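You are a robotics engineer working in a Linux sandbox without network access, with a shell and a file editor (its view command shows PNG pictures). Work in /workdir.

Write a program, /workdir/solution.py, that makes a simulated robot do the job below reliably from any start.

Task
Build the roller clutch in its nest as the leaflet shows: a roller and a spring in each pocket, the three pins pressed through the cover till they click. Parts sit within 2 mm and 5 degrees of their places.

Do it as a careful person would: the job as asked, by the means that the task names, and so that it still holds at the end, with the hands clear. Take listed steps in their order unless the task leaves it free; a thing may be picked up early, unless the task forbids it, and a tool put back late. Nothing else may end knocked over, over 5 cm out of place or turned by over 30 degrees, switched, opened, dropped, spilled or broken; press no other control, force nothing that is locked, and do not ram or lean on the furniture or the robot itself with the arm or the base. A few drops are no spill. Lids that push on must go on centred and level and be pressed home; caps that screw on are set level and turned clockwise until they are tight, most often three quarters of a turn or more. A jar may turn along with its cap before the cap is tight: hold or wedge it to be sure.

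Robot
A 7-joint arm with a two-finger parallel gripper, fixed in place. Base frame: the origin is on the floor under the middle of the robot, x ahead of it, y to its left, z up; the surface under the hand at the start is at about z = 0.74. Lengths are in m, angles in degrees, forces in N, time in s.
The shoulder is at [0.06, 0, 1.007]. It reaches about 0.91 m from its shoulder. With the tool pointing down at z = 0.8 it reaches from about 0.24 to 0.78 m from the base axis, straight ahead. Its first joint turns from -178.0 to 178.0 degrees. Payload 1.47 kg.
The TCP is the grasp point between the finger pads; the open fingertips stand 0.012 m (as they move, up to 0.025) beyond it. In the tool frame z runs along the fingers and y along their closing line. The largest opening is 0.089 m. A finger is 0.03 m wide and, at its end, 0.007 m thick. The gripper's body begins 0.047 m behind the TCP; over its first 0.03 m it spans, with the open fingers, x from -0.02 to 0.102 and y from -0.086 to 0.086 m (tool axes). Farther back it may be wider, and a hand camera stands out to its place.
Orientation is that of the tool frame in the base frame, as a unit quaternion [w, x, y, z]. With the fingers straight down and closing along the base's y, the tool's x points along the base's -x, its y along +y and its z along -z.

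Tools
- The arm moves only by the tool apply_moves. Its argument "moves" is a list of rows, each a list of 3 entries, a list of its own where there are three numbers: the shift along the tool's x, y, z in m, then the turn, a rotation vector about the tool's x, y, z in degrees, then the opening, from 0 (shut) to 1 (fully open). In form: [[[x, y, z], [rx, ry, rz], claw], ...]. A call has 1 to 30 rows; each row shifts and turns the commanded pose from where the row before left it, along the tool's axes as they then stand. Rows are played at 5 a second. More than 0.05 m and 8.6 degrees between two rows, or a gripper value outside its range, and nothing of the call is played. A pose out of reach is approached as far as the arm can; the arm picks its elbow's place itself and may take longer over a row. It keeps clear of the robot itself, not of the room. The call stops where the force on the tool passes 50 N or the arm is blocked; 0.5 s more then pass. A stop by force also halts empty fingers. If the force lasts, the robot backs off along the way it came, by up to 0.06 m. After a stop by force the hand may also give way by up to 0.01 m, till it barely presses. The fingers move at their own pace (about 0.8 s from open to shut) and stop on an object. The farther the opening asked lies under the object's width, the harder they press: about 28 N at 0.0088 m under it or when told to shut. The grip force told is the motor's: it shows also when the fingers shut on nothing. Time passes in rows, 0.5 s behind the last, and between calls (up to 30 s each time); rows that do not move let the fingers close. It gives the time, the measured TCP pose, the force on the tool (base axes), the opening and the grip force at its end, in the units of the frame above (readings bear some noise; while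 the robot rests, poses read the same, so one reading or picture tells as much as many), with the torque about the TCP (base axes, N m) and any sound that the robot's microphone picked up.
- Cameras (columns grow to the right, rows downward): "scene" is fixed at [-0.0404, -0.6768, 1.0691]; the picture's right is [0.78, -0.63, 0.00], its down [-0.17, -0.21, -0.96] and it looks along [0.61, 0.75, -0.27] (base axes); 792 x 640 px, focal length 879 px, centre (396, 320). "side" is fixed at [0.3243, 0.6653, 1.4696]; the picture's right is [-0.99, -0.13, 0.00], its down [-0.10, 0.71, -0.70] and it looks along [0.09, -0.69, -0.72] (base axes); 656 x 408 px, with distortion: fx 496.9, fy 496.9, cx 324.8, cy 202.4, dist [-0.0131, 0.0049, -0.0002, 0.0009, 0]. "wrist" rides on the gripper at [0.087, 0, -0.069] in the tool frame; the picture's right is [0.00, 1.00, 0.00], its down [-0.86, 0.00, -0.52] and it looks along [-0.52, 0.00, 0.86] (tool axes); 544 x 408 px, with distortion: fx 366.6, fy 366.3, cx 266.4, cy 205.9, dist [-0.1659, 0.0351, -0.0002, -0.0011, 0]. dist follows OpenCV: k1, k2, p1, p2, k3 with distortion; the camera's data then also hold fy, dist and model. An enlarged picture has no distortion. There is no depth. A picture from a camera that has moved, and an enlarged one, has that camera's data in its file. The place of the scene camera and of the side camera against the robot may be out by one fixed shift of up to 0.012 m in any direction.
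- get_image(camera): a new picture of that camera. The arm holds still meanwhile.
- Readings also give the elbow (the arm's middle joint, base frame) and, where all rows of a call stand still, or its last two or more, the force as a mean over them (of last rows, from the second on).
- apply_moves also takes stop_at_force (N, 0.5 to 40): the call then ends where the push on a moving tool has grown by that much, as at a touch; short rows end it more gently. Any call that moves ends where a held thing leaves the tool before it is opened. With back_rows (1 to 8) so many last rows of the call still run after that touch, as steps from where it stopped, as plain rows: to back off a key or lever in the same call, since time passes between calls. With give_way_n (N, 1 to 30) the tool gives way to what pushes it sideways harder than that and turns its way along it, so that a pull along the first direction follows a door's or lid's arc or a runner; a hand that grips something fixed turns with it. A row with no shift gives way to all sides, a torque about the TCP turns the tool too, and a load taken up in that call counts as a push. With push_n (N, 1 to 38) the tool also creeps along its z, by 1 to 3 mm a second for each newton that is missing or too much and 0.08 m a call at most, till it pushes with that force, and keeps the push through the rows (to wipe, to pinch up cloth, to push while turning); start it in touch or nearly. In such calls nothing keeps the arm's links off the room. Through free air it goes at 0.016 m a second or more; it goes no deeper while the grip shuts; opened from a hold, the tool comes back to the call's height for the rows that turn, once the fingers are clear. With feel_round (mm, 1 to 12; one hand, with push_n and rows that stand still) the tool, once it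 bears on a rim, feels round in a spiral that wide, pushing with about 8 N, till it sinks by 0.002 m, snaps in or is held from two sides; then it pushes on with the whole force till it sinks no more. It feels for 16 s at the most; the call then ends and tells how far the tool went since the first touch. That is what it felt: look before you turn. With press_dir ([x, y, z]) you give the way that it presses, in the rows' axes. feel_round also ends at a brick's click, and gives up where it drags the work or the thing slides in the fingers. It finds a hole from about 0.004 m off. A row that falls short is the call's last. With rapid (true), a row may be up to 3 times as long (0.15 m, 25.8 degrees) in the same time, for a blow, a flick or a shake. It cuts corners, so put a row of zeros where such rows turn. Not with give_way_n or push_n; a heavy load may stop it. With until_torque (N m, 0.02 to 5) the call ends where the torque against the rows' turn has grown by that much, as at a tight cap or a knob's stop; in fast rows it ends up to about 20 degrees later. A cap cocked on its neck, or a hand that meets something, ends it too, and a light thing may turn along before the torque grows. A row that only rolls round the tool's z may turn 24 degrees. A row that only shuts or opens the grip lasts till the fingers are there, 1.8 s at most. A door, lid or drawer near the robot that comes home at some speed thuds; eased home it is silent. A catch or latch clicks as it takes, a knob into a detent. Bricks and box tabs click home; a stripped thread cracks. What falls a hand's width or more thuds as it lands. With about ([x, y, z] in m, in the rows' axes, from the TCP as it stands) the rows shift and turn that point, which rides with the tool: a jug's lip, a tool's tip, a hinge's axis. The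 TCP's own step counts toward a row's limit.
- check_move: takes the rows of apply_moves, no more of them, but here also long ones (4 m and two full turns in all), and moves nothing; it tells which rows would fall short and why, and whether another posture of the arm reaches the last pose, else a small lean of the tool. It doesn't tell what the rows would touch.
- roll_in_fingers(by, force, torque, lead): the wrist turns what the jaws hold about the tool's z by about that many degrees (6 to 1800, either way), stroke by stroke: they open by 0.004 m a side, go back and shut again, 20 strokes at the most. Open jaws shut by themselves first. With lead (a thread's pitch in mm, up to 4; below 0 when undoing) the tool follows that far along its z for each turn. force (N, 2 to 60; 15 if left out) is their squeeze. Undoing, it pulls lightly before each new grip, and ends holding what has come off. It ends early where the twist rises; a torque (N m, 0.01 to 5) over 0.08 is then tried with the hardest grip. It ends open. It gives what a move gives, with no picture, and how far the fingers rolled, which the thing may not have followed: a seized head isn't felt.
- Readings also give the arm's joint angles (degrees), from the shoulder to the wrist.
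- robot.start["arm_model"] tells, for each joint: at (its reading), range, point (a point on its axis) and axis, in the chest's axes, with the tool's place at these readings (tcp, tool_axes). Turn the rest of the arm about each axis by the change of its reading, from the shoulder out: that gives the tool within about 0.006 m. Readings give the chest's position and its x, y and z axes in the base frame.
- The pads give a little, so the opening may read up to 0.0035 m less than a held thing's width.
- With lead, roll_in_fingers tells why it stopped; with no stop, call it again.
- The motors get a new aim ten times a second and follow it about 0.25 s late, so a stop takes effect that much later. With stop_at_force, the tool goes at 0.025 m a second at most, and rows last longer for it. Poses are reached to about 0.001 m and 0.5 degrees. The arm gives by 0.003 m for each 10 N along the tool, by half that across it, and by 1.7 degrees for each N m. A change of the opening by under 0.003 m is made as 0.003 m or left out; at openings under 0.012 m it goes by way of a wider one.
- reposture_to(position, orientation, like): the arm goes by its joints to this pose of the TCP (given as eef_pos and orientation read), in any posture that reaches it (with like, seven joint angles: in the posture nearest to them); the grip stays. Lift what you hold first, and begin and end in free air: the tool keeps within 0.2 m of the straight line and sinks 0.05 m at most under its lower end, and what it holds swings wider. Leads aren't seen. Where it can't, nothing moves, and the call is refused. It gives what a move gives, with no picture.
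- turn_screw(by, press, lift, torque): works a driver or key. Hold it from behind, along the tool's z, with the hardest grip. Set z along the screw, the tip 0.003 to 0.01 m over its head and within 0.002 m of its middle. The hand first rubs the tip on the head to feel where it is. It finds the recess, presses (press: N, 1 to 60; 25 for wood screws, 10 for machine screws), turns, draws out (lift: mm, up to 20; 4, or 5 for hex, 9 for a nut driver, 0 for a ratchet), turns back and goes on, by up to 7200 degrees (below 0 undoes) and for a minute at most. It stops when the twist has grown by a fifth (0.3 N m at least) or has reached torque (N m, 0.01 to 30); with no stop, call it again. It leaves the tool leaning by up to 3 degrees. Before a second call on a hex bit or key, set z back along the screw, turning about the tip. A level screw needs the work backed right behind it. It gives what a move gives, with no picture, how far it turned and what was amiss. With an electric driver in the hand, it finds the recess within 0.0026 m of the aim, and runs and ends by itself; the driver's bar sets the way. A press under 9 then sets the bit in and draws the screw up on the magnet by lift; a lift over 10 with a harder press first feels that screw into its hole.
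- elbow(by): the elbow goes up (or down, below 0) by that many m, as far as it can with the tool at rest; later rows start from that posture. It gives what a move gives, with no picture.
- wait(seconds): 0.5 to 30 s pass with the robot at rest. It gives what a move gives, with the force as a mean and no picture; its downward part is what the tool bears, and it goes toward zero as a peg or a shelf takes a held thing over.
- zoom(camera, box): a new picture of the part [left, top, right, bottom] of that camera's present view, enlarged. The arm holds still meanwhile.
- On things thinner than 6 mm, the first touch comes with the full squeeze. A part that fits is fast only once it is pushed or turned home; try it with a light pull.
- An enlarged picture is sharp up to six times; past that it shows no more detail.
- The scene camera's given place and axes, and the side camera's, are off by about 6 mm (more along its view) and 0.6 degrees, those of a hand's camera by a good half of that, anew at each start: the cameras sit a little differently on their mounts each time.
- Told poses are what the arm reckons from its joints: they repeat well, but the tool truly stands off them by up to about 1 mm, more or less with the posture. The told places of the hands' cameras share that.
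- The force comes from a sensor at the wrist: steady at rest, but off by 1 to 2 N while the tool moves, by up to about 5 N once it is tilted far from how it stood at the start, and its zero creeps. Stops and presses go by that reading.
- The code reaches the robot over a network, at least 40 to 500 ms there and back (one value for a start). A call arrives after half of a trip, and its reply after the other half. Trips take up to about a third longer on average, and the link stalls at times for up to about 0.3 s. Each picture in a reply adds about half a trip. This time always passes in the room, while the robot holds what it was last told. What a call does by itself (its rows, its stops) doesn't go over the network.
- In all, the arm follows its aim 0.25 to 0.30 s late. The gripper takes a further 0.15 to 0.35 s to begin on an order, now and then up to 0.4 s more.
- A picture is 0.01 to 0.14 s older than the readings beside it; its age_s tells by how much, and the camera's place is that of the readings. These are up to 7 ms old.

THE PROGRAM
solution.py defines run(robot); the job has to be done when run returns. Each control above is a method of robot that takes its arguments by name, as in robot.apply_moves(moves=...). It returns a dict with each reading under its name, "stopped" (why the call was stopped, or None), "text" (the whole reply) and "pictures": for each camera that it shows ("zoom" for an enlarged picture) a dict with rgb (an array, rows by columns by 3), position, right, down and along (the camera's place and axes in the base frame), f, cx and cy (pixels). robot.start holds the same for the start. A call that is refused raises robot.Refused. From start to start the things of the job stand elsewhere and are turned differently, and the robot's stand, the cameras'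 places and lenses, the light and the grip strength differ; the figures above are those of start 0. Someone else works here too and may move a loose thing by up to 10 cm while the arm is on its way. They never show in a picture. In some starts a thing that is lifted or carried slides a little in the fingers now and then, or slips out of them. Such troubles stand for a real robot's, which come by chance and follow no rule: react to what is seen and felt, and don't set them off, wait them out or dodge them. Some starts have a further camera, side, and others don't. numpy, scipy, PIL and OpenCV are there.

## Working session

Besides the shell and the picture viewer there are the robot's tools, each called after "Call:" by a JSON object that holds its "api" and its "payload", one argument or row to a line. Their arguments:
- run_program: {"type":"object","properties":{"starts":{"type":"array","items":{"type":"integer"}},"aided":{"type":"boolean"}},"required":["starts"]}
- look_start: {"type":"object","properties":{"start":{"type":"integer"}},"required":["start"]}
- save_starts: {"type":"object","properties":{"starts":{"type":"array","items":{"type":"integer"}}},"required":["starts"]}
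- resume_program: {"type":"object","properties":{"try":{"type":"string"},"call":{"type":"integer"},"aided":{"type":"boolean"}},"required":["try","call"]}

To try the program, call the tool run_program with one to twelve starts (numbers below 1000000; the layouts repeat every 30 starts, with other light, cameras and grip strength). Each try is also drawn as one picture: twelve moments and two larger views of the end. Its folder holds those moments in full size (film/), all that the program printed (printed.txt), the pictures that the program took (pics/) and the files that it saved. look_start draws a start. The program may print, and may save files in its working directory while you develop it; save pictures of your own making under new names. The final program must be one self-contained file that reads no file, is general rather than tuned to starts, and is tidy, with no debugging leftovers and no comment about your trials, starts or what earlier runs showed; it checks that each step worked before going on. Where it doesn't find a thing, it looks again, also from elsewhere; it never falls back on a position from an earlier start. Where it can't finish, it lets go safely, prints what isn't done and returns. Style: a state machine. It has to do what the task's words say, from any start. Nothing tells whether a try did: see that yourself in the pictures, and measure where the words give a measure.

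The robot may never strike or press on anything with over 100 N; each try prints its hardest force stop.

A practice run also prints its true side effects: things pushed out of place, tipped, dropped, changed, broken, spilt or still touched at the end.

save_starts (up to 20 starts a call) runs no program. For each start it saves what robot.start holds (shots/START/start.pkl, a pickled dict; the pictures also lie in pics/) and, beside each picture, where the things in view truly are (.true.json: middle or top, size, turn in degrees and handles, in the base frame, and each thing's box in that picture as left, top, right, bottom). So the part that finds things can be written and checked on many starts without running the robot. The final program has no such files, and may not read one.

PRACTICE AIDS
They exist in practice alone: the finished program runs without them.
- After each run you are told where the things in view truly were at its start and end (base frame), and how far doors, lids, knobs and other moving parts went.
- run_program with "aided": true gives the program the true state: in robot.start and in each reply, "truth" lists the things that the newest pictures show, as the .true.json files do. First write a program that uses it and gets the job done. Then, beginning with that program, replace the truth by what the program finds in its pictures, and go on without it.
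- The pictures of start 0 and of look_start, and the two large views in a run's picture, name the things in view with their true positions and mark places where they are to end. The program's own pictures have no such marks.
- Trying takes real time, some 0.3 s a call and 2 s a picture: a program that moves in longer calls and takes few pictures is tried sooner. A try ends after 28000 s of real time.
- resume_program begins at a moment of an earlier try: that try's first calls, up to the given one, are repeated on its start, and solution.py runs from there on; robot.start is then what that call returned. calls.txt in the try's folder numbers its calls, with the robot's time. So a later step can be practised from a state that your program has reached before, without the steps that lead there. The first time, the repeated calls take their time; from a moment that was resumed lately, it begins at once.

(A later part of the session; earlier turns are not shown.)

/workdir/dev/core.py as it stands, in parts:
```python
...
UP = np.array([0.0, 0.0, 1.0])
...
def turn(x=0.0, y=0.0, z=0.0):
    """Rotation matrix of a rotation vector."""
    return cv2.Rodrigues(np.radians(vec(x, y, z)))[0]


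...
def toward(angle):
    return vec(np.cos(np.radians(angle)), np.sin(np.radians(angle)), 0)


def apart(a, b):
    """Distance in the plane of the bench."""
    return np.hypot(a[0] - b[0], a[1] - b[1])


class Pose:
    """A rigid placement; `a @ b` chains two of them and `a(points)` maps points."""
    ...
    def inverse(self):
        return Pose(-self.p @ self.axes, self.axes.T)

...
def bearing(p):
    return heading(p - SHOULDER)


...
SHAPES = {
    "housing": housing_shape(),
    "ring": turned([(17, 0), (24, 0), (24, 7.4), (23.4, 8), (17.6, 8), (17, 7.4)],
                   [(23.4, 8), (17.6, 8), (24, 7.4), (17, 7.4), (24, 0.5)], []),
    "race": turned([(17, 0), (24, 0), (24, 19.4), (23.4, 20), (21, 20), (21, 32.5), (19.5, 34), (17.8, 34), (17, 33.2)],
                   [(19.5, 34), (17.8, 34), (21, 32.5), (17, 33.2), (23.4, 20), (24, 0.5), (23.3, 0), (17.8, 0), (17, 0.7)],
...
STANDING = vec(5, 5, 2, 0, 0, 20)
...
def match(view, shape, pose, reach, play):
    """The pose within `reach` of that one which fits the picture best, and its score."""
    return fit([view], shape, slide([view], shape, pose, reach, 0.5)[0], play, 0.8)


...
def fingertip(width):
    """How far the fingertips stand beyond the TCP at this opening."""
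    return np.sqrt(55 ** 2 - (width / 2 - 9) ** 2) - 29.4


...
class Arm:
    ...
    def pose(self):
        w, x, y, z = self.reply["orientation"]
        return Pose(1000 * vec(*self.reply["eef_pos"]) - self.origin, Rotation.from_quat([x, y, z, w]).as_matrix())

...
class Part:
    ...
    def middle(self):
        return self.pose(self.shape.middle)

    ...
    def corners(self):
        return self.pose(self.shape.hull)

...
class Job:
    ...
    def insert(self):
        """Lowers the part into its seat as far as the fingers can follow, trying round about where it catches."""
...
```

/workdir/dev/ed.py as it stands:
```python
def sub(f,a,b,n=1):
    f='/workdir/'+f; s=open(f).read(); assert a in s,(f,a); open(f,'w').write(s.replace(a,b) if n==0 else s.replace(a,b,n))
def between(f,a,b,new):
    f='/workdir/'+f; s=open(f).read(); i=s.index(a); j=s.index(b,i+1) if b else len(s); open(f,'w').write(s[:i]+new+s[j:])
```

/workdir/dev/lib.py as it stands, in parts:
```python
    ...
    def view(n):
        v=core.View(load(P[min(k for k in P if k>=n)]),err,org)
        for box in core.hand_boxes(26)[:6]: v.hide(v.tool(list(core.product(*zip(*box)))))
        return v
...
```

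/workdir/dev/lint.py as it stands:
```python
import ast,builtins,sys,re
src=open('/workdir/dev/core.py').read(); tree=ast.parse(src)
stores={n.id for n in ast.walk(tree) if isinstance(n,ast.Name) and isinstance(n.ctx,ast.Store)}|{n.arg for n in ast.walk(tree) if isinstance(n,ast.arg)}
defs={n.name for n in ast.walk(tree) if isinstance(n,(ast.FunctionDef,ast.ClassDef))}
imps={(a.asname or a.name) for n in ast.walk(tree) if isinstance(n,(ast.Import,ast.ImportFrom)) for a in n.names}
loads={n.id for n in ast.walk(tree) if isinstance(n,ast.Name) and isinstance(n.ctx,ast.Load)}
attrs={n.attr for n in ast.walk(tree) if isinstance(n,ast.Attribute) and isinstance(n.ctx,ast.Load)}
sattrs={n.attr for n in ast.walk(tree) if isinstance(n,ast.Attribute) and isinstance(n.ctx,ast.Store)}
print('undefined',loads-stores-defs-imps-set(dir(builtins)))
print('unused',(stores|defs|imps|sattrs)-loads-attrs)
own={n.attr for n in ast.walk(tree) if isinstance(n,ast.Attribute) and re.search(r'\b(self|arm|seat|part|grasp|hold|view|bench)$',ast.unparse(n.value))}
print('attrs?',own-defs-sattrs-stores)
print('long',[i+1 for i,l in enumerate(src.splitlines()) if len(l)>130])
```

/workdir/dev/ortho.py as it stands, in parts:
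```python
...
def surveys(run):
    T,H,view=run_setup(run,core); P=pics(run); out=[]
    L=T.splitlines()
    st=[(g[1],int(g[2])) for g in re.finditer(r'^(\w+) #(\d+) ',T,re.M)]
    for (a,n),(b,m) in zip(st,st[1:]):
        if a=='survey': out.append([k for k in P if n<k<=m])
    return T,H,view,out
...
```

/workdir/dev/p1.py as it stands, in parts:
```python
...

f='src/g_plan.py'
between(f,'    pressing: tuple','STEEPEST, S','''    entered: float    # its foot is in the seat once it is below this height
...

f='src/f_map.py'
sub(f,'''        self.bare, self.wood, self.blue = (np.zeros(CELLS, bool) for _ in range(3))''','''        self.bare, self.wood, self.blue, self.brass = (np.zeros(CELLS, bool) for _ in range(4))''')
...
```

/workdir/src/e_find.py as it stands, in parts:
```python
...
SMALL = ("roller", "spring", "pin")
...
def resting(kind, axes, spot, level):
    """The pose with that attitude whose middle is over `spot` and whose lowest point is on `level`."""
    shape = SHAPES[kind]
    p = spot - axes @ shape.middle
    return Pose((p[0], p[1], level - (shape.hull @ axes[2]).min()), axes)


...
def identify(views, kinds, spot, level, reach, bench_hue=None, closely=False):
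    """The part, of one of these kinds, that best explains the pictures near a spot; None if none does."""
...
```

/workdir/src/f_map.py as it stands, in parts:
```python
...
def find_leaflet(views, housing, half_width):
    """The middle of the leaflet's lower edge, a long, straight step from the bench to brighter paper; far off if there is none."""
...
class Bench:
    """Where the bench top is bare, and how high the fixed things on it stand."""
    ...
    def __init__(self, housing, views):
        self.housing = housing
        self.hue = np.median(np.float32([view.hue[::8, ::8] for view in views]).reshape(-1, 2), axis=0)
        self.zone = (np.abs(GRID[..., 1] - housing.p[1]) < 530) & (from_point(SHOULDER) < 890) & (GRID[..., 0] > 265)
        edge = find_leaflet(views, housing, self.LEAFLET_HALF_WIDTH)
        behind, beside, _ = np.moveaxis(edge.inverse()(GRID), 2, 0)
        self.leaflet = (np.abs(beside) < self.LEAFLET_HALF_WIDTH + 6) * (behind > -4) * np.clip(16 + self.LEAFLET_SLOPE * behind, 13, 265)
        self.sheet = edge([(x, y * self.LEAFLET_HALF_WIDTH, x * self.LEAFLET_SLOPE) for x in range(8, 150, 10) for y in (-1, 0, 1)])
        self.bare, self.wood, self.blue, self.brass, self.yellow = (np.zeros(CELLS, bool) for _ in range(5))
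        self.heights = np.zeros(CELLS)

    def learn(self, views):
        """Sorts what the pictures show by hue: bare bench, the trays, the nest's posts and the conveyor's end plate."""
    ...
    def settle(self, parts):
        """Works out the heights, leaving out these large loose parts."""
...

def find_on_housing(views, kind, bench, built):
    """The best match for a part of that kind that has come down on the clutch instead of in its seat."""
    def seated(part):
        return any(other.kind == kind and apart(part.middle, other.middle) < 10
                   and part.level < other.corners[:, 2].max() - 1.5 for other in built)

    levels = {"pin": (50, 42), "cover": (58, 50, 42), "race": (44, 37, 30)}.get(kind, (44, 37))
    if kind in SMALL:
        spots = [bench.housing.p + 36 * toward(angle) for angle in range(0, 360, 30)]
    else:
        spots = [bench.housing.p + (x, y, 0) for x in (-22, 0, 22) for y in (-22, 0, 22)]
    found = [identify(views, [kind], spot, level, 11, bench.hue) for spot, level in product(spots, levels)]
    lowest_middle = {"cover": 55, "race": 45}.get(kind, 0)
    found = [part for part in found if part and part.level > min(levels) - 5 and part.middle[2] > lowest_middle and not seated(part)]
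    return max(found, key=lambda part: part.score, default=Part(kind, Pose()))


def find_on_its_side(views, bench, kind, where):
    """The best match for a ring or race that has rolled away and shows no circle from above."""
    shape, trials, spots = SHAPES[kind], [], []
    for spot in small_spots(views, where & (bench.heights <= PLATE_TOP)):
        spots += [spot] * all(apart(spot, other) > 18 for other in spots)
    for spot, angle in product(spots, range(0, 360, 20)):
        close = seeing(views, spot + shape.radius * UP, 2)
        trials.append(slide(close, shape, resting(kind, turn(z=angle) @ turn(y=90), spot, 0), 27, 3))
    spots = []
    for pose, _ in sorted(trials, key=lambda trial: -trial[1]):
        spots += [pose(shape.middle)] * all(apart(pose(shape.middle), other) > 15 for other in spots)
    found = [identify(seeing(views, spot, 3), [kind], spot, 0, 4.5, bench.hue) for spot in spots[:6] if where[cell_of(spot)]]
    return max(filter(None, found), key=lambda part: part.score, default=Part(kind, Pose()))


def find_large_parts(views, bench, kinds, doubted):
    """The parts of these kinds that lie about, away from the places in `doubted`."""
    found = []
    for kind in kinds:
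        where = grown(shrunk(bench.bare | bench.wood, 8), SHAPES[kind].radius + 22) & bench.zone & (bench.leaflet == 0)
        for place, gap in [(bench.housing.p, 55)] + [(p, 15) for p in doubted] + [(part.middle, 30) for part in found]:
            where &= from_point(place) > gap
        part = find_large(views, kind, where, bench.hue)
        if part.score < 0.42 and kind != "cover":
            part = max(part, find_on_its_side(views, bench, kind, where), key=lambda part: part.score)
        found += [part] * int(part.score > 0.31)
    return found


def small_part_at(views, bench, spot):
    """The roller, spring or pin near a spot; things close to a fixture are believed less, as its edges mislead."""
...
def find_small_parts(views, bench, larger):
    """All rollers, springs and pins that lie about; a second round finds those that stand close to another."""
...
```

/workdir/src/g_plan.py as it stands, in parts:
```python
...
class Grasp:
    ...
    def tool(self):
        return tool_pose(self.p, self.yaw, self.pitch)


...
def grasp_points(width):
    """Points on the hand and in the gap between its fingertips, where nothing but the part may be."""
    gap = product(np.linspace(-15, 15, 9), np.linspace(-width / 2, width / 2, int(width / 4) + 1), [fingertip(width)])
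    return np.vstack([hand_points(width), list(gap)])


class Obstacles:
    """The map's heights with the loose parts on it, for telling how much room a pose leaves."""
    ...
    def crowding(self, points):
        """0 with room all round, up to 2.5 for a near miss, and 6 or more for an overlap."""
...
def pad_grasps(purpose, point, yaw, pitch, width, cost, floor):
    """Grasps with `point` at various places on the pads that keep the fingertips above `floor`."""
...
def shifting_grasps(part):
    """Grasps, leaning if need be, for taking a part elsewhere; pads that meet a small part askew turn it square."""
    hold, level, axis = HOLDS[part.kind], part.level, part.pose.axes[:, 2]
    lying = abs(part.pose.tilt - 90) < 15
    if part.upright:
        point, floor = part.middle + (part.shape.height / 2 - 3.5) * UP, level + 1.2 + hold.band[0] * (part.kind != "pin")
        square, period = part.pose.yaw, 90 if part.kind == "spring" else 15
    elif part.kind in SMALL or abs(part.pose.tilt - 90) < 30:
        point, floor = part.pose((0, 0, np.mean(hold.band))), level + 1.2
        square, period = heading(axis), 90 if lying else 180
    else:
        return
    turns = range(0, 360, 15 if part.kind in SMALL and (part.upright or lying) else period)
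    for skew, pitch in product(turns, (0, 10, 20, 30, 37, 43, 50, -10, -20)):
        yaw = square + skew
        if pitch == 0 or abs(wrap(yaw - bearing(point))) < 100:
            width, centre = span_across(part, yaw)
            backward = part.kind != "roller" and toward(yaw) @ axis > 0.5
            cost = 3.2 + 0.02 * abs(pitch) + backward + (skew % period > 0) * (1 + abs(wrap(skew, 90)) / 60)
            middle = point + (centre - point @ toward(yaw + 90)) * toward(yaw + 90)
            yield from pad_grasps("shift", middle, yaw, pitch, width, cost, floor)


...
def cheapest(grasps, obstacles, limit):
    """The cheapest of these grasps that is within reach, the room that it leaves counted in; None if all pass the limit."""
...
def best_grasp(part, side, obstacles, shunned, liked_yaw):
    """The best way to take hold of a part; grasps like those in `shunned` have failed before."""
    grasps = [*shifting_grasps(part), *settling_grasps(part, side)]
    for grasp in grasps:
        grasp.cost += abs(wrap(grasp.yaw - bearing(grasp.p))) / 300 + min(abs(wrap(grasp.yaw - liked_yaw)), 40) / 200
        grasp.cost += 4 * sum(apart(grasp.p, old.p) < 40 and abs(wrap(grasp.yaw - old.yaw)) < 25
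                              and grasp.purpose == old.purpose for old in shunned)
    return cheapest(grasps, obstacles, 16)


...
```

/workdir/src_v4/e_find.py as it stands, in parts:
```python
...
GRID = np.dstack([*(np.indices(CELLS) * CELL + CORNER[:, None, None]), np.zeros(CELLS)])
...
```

View /workdir/pics/a.png

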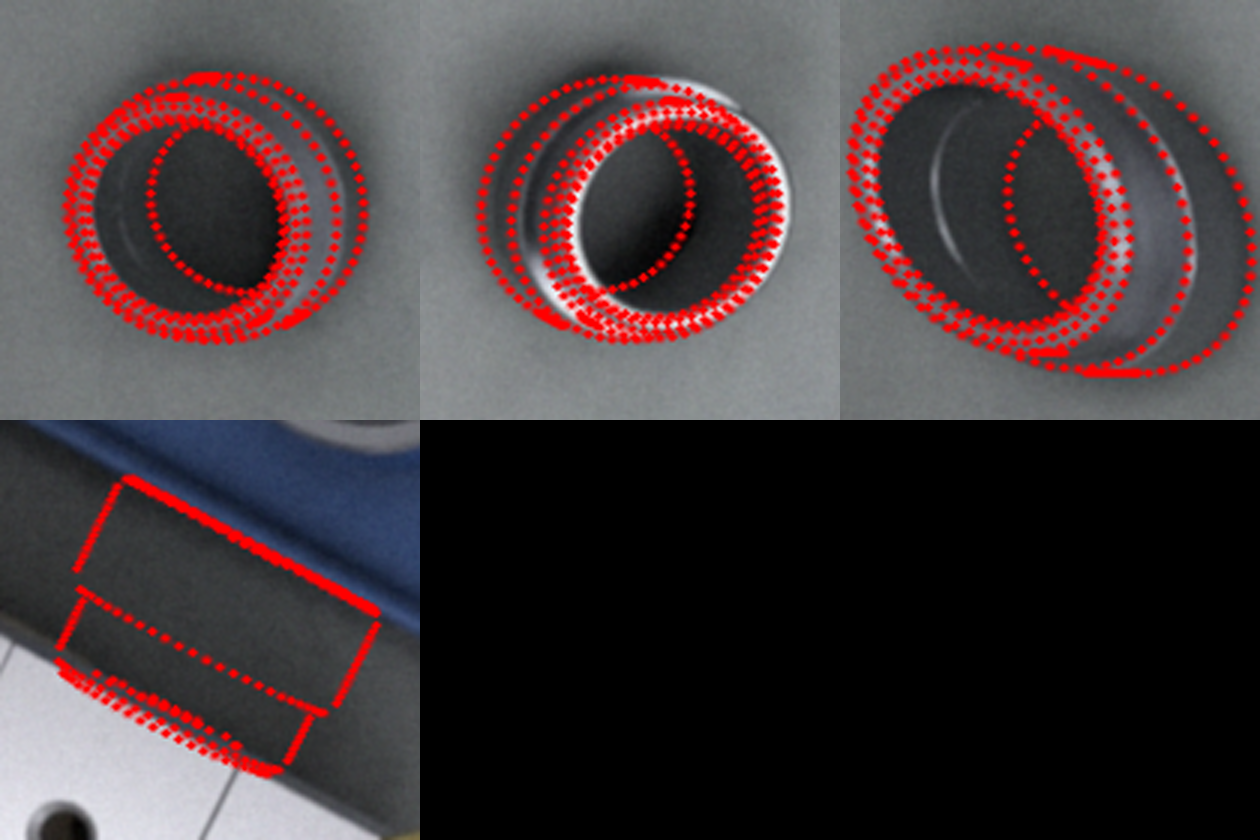

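```bash
cd /workdir && python3 - <<'EOF'
import sys; sys.path.insert(0,'dev')
from ed import *
sub('src/f_map.py','''        if part.score < 0.42 and kind != "cover":
            part = max(part, find_on_its_side(views, bench, kind, where), key=lambda part: part.score)
        found += [part] * int(part.score > 0.31)
''','''        found += [part] * int(part.score > 0.31)
        if part.score < 0.42 and kind != "cover":
            lying = find_on_its_side(views, bench, kind, where)
            found += [Part(kind, lying.pose, 0.31)] * int(lying.score > max(part.score, 0.31))
''')
sub('src/g_plan.py','''            yield from pad_grasps("shift", middle, yaw, pitch, width, cost, floor)
''','''            touched = part.corners[np.argsort(part.corners @ toward(yaw + 90))[[0, -1]]] * (1, 1, 0) + middle[2] * UP
            for grasp in pad_grasps("shift", middle, yaw, pitch, width, cost, floor):
                across, _, along = grasp.tool.inverse()(touched).T
                if skew % period == 0 or np.abs(across).max() < 13.5 and along.max() < fingertip(width) - 1:
                    yield grasp
''')
EOF
./build.sh final; cat > dev/t5.py <<'EOF'
import sys,time; sys.path.insert(0,'/workdir/dev')
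from ortho import *
for a in sys.argv[1:]:
    run,k,x,y=a.split(':'); k,x,y=int(k),float(x),float(y); T,H,view,S=surveys(run)
    V=[view(n) for n in S[0]]; b=Bench(H,V); b.learn(V); L=find_large_parts(V,b,['cover','race','ring'],[]); b.settle(L)
    if k: V=[view(n) for n in S[k]]; b.learn(V); L=find_large_parts(V,b,['cover'],[]); b.settle(L)
    P=L+find_small_parts(V,b,L); p=min(P,key=lambda p:apart(p.middle,(x,y)))
    p.pose.p[2]-=p.level-(12 if p.level>7 else 0)
    ob=Obstacles(b,[q for q in P if q is not p and q.score>0.28]+[Part('race',H@Pose((0,0,24)))]); t=time.time()
    sh=[]
    for _ in range(3):
        g=best_grasp(p,1,ob,sh,bearing(p.middle))
        if not g: print(a,'none'); break
        print(a,p.kind,p.middle,f'y{p.pose.yaw:.0f} t{p.pose.tilt:.0f}',g.purpose,f'yaw{g.yaw:.0f} pitch{g.pitch} w{g.width:.1f} o{g.opening} c{g.cost:.2f} crowd{ob.crowding(g.tool(grasp_points(g.opening))):.1f}',g.tool.inverse()(p.middle),f'{time.time()-t:.1f}s'); sh.append(g)
EOF
cd dev; (python3 t5.py 027_start54:0:614:104 027_start54:3:626:116 027_start58:8:676:223 > /tmp/a.txt 2>&1 & python3 t5.py 027_start70:8:508:251 027_start70:8:504:308 027_start58:5:611:208 > /tmp/b.txt 2>&1; wait); cat /tmp/a.txt /tmp/b.txt
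```

```text
027_start54:0:614:104 spring [614.42 104.09   9.5 ] y129 t0 shift yaw309 pitch0 w8.7 o19 c4.48 crowd1.0 [-13.   -0.   29.4] 1.4s
027_start54:0:614:104 spring [614.42 104.09   9.5 ] y129 t0 shift yaw129 pitch0 w8.7 o19 c4.68 crowd1.0 [13.   0.  29.4] 2.6s
027_start54:0:614:104 spring [614.42 104.09   9.5 ] y129 t0 shift yaw459 pitch0 w12.8 o23 c5.30 crowd0.4 [10.    0.   26.54] 3.7s
027_start54:3:626:116 spring [626.05 116.93   9.5 ] y30 t0 shift yaw300 pitch0 w10.5 o21 c4.52 crowd7.5 [-13.     0.    29.47] 2.6s
027_start54:3:626:116 spring [626.05 116.93   9.5 ] y30 t0 shift yaw120 pitch0 w10.5 o20 c4.64 crowd7.5 [13.   -0.   29.47] 5.3s
027_start54:3:626:116 spring [626.05 116.93   9.5 ] y30 t0 shift yaw330 pitch0 w13.4 o23 c5.53 crowd7.5 [-11.5   -0.    28.05] 7.8s
027_start58:8:676:223 pin [676.08 222.52  10.83] y91 t119 shift yaw92 pitch-20 w12.0 o22 c4.92 crowd1.0 [18.24 -0.   17.47] 0.1s
027_start58:8:676:223 pin [676.08 222.52  10.83] y91 t119 shift yaw92 pitch-20 w12.0 o22 c8.92 crowd1.0 [18.24 -0.   17.47] 0.3s
027_start58:8:676:223 pin [676.08 222.52  10.83] y91 t119 shift yaw92 pitch-20 w12.0 o22 c12.92 crowd1.0 [18.24 -0.   17.47] 0.4s
027_start70:8:508:251 spring [507.73 251.73  17.43] y-52 t90 shift yaw46 pitch0 w9.0 o19 c5.22 crowd1.0 [13.    0.   23.42] 0.4s
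027_start70:8:508:251 spring [507.73 251.73  17.43] y-52 t90 shift yaw46 pitch0 w9.0 o19 c9.22 crowd1.0 [13.    0.   23.42] 0.8s
027_start70:8:508:251 spring [507.73 251.73  17.43] y-52 t90 shift yaw46 pitch0 w9.0 o19 c13.22 crowd1.0 [13.    0.   23.42] 1.3s
027_start70:8:504:308 spring [503.7  308.31  16.87] y146 t88 shift yaw326 pitch0 w19.4 o29 c4.11 crowd0.0 [10.   0.  22.1] 0.1s
027_start70:8:504:308 spring [503.7  308.31  16.87] y146 t88 shift yaw146 pitch0 w19.4 o29 c4.24 crowd0.0 [-10.    0.   22.1] 0.1s
027_start70:8:504:308 spring [503.7  308.31  16.87] y146 t88 shift yaw116 pitch0 w22.1 o32 c5.64 crowd0.0 [-10.    -0.    22.06] 0.2s
027_start58:5:611:208 pin [611.72 207.81   5.79] y60 t87 shift yaw66 pitch-20 w12.0 o17 c5.83 crowd6.6 [ 5.65  0.   26.67] 0.6s
027_start58:5:611:208 none
```

```bash
cd /workdir && python3 - <<'EOF'
import sys; sys.path.insert(0,'dev')
from ed import *
sub('src/g_plan.py','return cheapest(grasps, obstacles, 16)','return cheapest(grasps, obstacles, 26)')
EOF
./build.sh final; python3 dev/lint.py; awk 'length>130 {print FILENAME": "FNR": "$0}' src/*.py
```

```text
undefined {'trouble'}
unused {'_', '__call__', '__matmul__'}
attrs? set()
long [771, 875, 880, 902, 903, 968, 1467]
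src/e_find.py: 168:             starts += [Part(part.kind, resting(part.kind, turn(z=part.pose.yaw), part.middle, part.level))] * int(part.pose.tilt < 15)
src/f_map.py: 78:     """The middle of the leaflet's lower edge, a long, straight step from the bench to brighter paper; far off if there is none."""
src/f_map.py: 83:         step |= shown & (np.roll(light, -1, 0) - np.roll(light, 2, 0) > 0.2) & (np.roll(light, -4, 0) - np.roll(light, 4, 0) > 0.1)
src/f_map.py: 105:         self.leaflet = (np.abs(beside) < self.LEAFLET_HALF_WIDTH + 6) * (behind > -4) * np.clip(16 + self.LEAFLET_SLOPE * behind, 13, 265)
src/f_map.py: 106:         self.sheet = edge([(x, y * self.LEAFLET_HALF_WIDTH, x * self.LEAFLET_SLOPE) for x in range(8, 150, 10) for y in (-1, 0, 1)])
src/f_map.py: 171:     found = [part for part in found if part and part.level > min(levels) - 5 and part.middle[2] > lowest_middle and not seated(part)]
src/h_job.py: 187:         shape, within = (SHAPES["cover"], cover.pose @ Pose(axes=cover.error.axes)) if cover.filled else (SHAPES["housing"], Pose())
```

```bash
cd /workdir && python3 - <<'EOF'
import sys; sys.path.insert(0,'dev')
from ed import *
sub('src/e_find.py','''            starts += [Part(part.kind, resting(part.kind, turn(z=part.pose.yaw), part.middle, part.level))] * int(part.pose.tilt < 15)
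''','''            if part.pose.tilt < 15:
                starts.append(Part(part.kind, resting(part.kind, turn(z=part.pose.yaw), part.middle, part.level)))
''')
sub('src/f_map.py','''"""The middle of the leaflet's lower edge, a long, straight step from the bench to brighter paper; far off if there is none."""''','''"""The middle of the leaflet's lower edge, a straight step from the bench to brighter paper; far off if none is seen."""''')
sub('src/f_map.py','''        step |= shown & (np.roll(light, -1, 0) - np.roll(light, 2, 0) > 0.2) & (np.roll(light, -4, 0) - np.roll(light, 4, 0) > 0.1)
''','''        sharp, lasting = (np.roll(light, -ahead, 0) - np.roll(light, back, 0) for ahead, back in ((1, 2), (4, 4)))
        step |= shown & (sharp > 0.2) & (lasting > 0.1)
''')
between('src/f_map.py','''        edge = find_leaflet(views, housing, self.LEAFLET''','''        self.bare, self.wood''','''        half, slope = self.LEAFLET_HALF_WIDTH, self.LEAFLET_SLOPE
        edge = find_leaflet(views, housing, half)
        behind, beside, _ = np.moveaxis(edge.inverse()(GRID), 2, 0)
        self.leaflet = (np.abs(beside) < half + 6) * (behind > -4) * np.clip(16 + slope * behind, 13, 265)
        self.sheet = edge([(x, y, slope * x) for x in range(8, 150, 10) for y in (-half, 0, half)])
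''')
between('src/f_map.py','''def find_on_housing''','''def find_on_its_side''','''def find_on_housing(views, kind, bench, built):
    """The best match for a part of that kind that has come down on the clutch instead of in its seat."""
    levels = {"pin": (50, 42), "cover": (58, 50, 42), "race": (44, 37, 30)}.get(kind, (44, 37))

    def astray(part):
        seated = any(other.kind == kind and apart(part.middle, other.middle) < 10
                     and part.level < other.corners[:, 2].max() - 1.5 for other in built)
        return not seated and part.level > min(levels) - 5 and part.middle[2] > {"cover": 55, "race": 45}.get(kind, 0)

    if kind in SMALL:
        spots = [bench.housing.p + 36 * toward(angle) for angle in range(0, 360, 30)]
    else:
        spots = [bench.housing.p + (x, y, 0) for x in (-22, 0, 22) for y in (-22, 0, 22)]
    found = [identify(views, [kind], spot, level, 11, bench.hue) for spot, level in product(spots, levels)]
    return max((part for part in found if part and astray(part)), key=lambda part: part.score, default=Part(kind, Pose()))


''')
sub('src/h_job.py','''        shape, within = (SHAPES["cover"], cover.pose @ Pose(axes=cover.error.axes)) if cover.filled else (SHAPES["housing"], Pose())
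        pose, score = match(view, shape, self.housing @ within, 3, STANDING)
''','''        kind, within = ("cover", cover.pose @ Pose(axes=cover.error.axes)) if cover.filled else ("housing", Pose())
        pose, score = match(view, SHAPES[kind], self.housing @ within, 3, STANDING)
''')
EOF
./build.sh "mishaps=8"; python3 dev/lint.py; cp -r src src_v7
```

```text
undefined {'trouble'}
unused {'__call__', '__matmul__', '_'}
attrs? set()
long []
```

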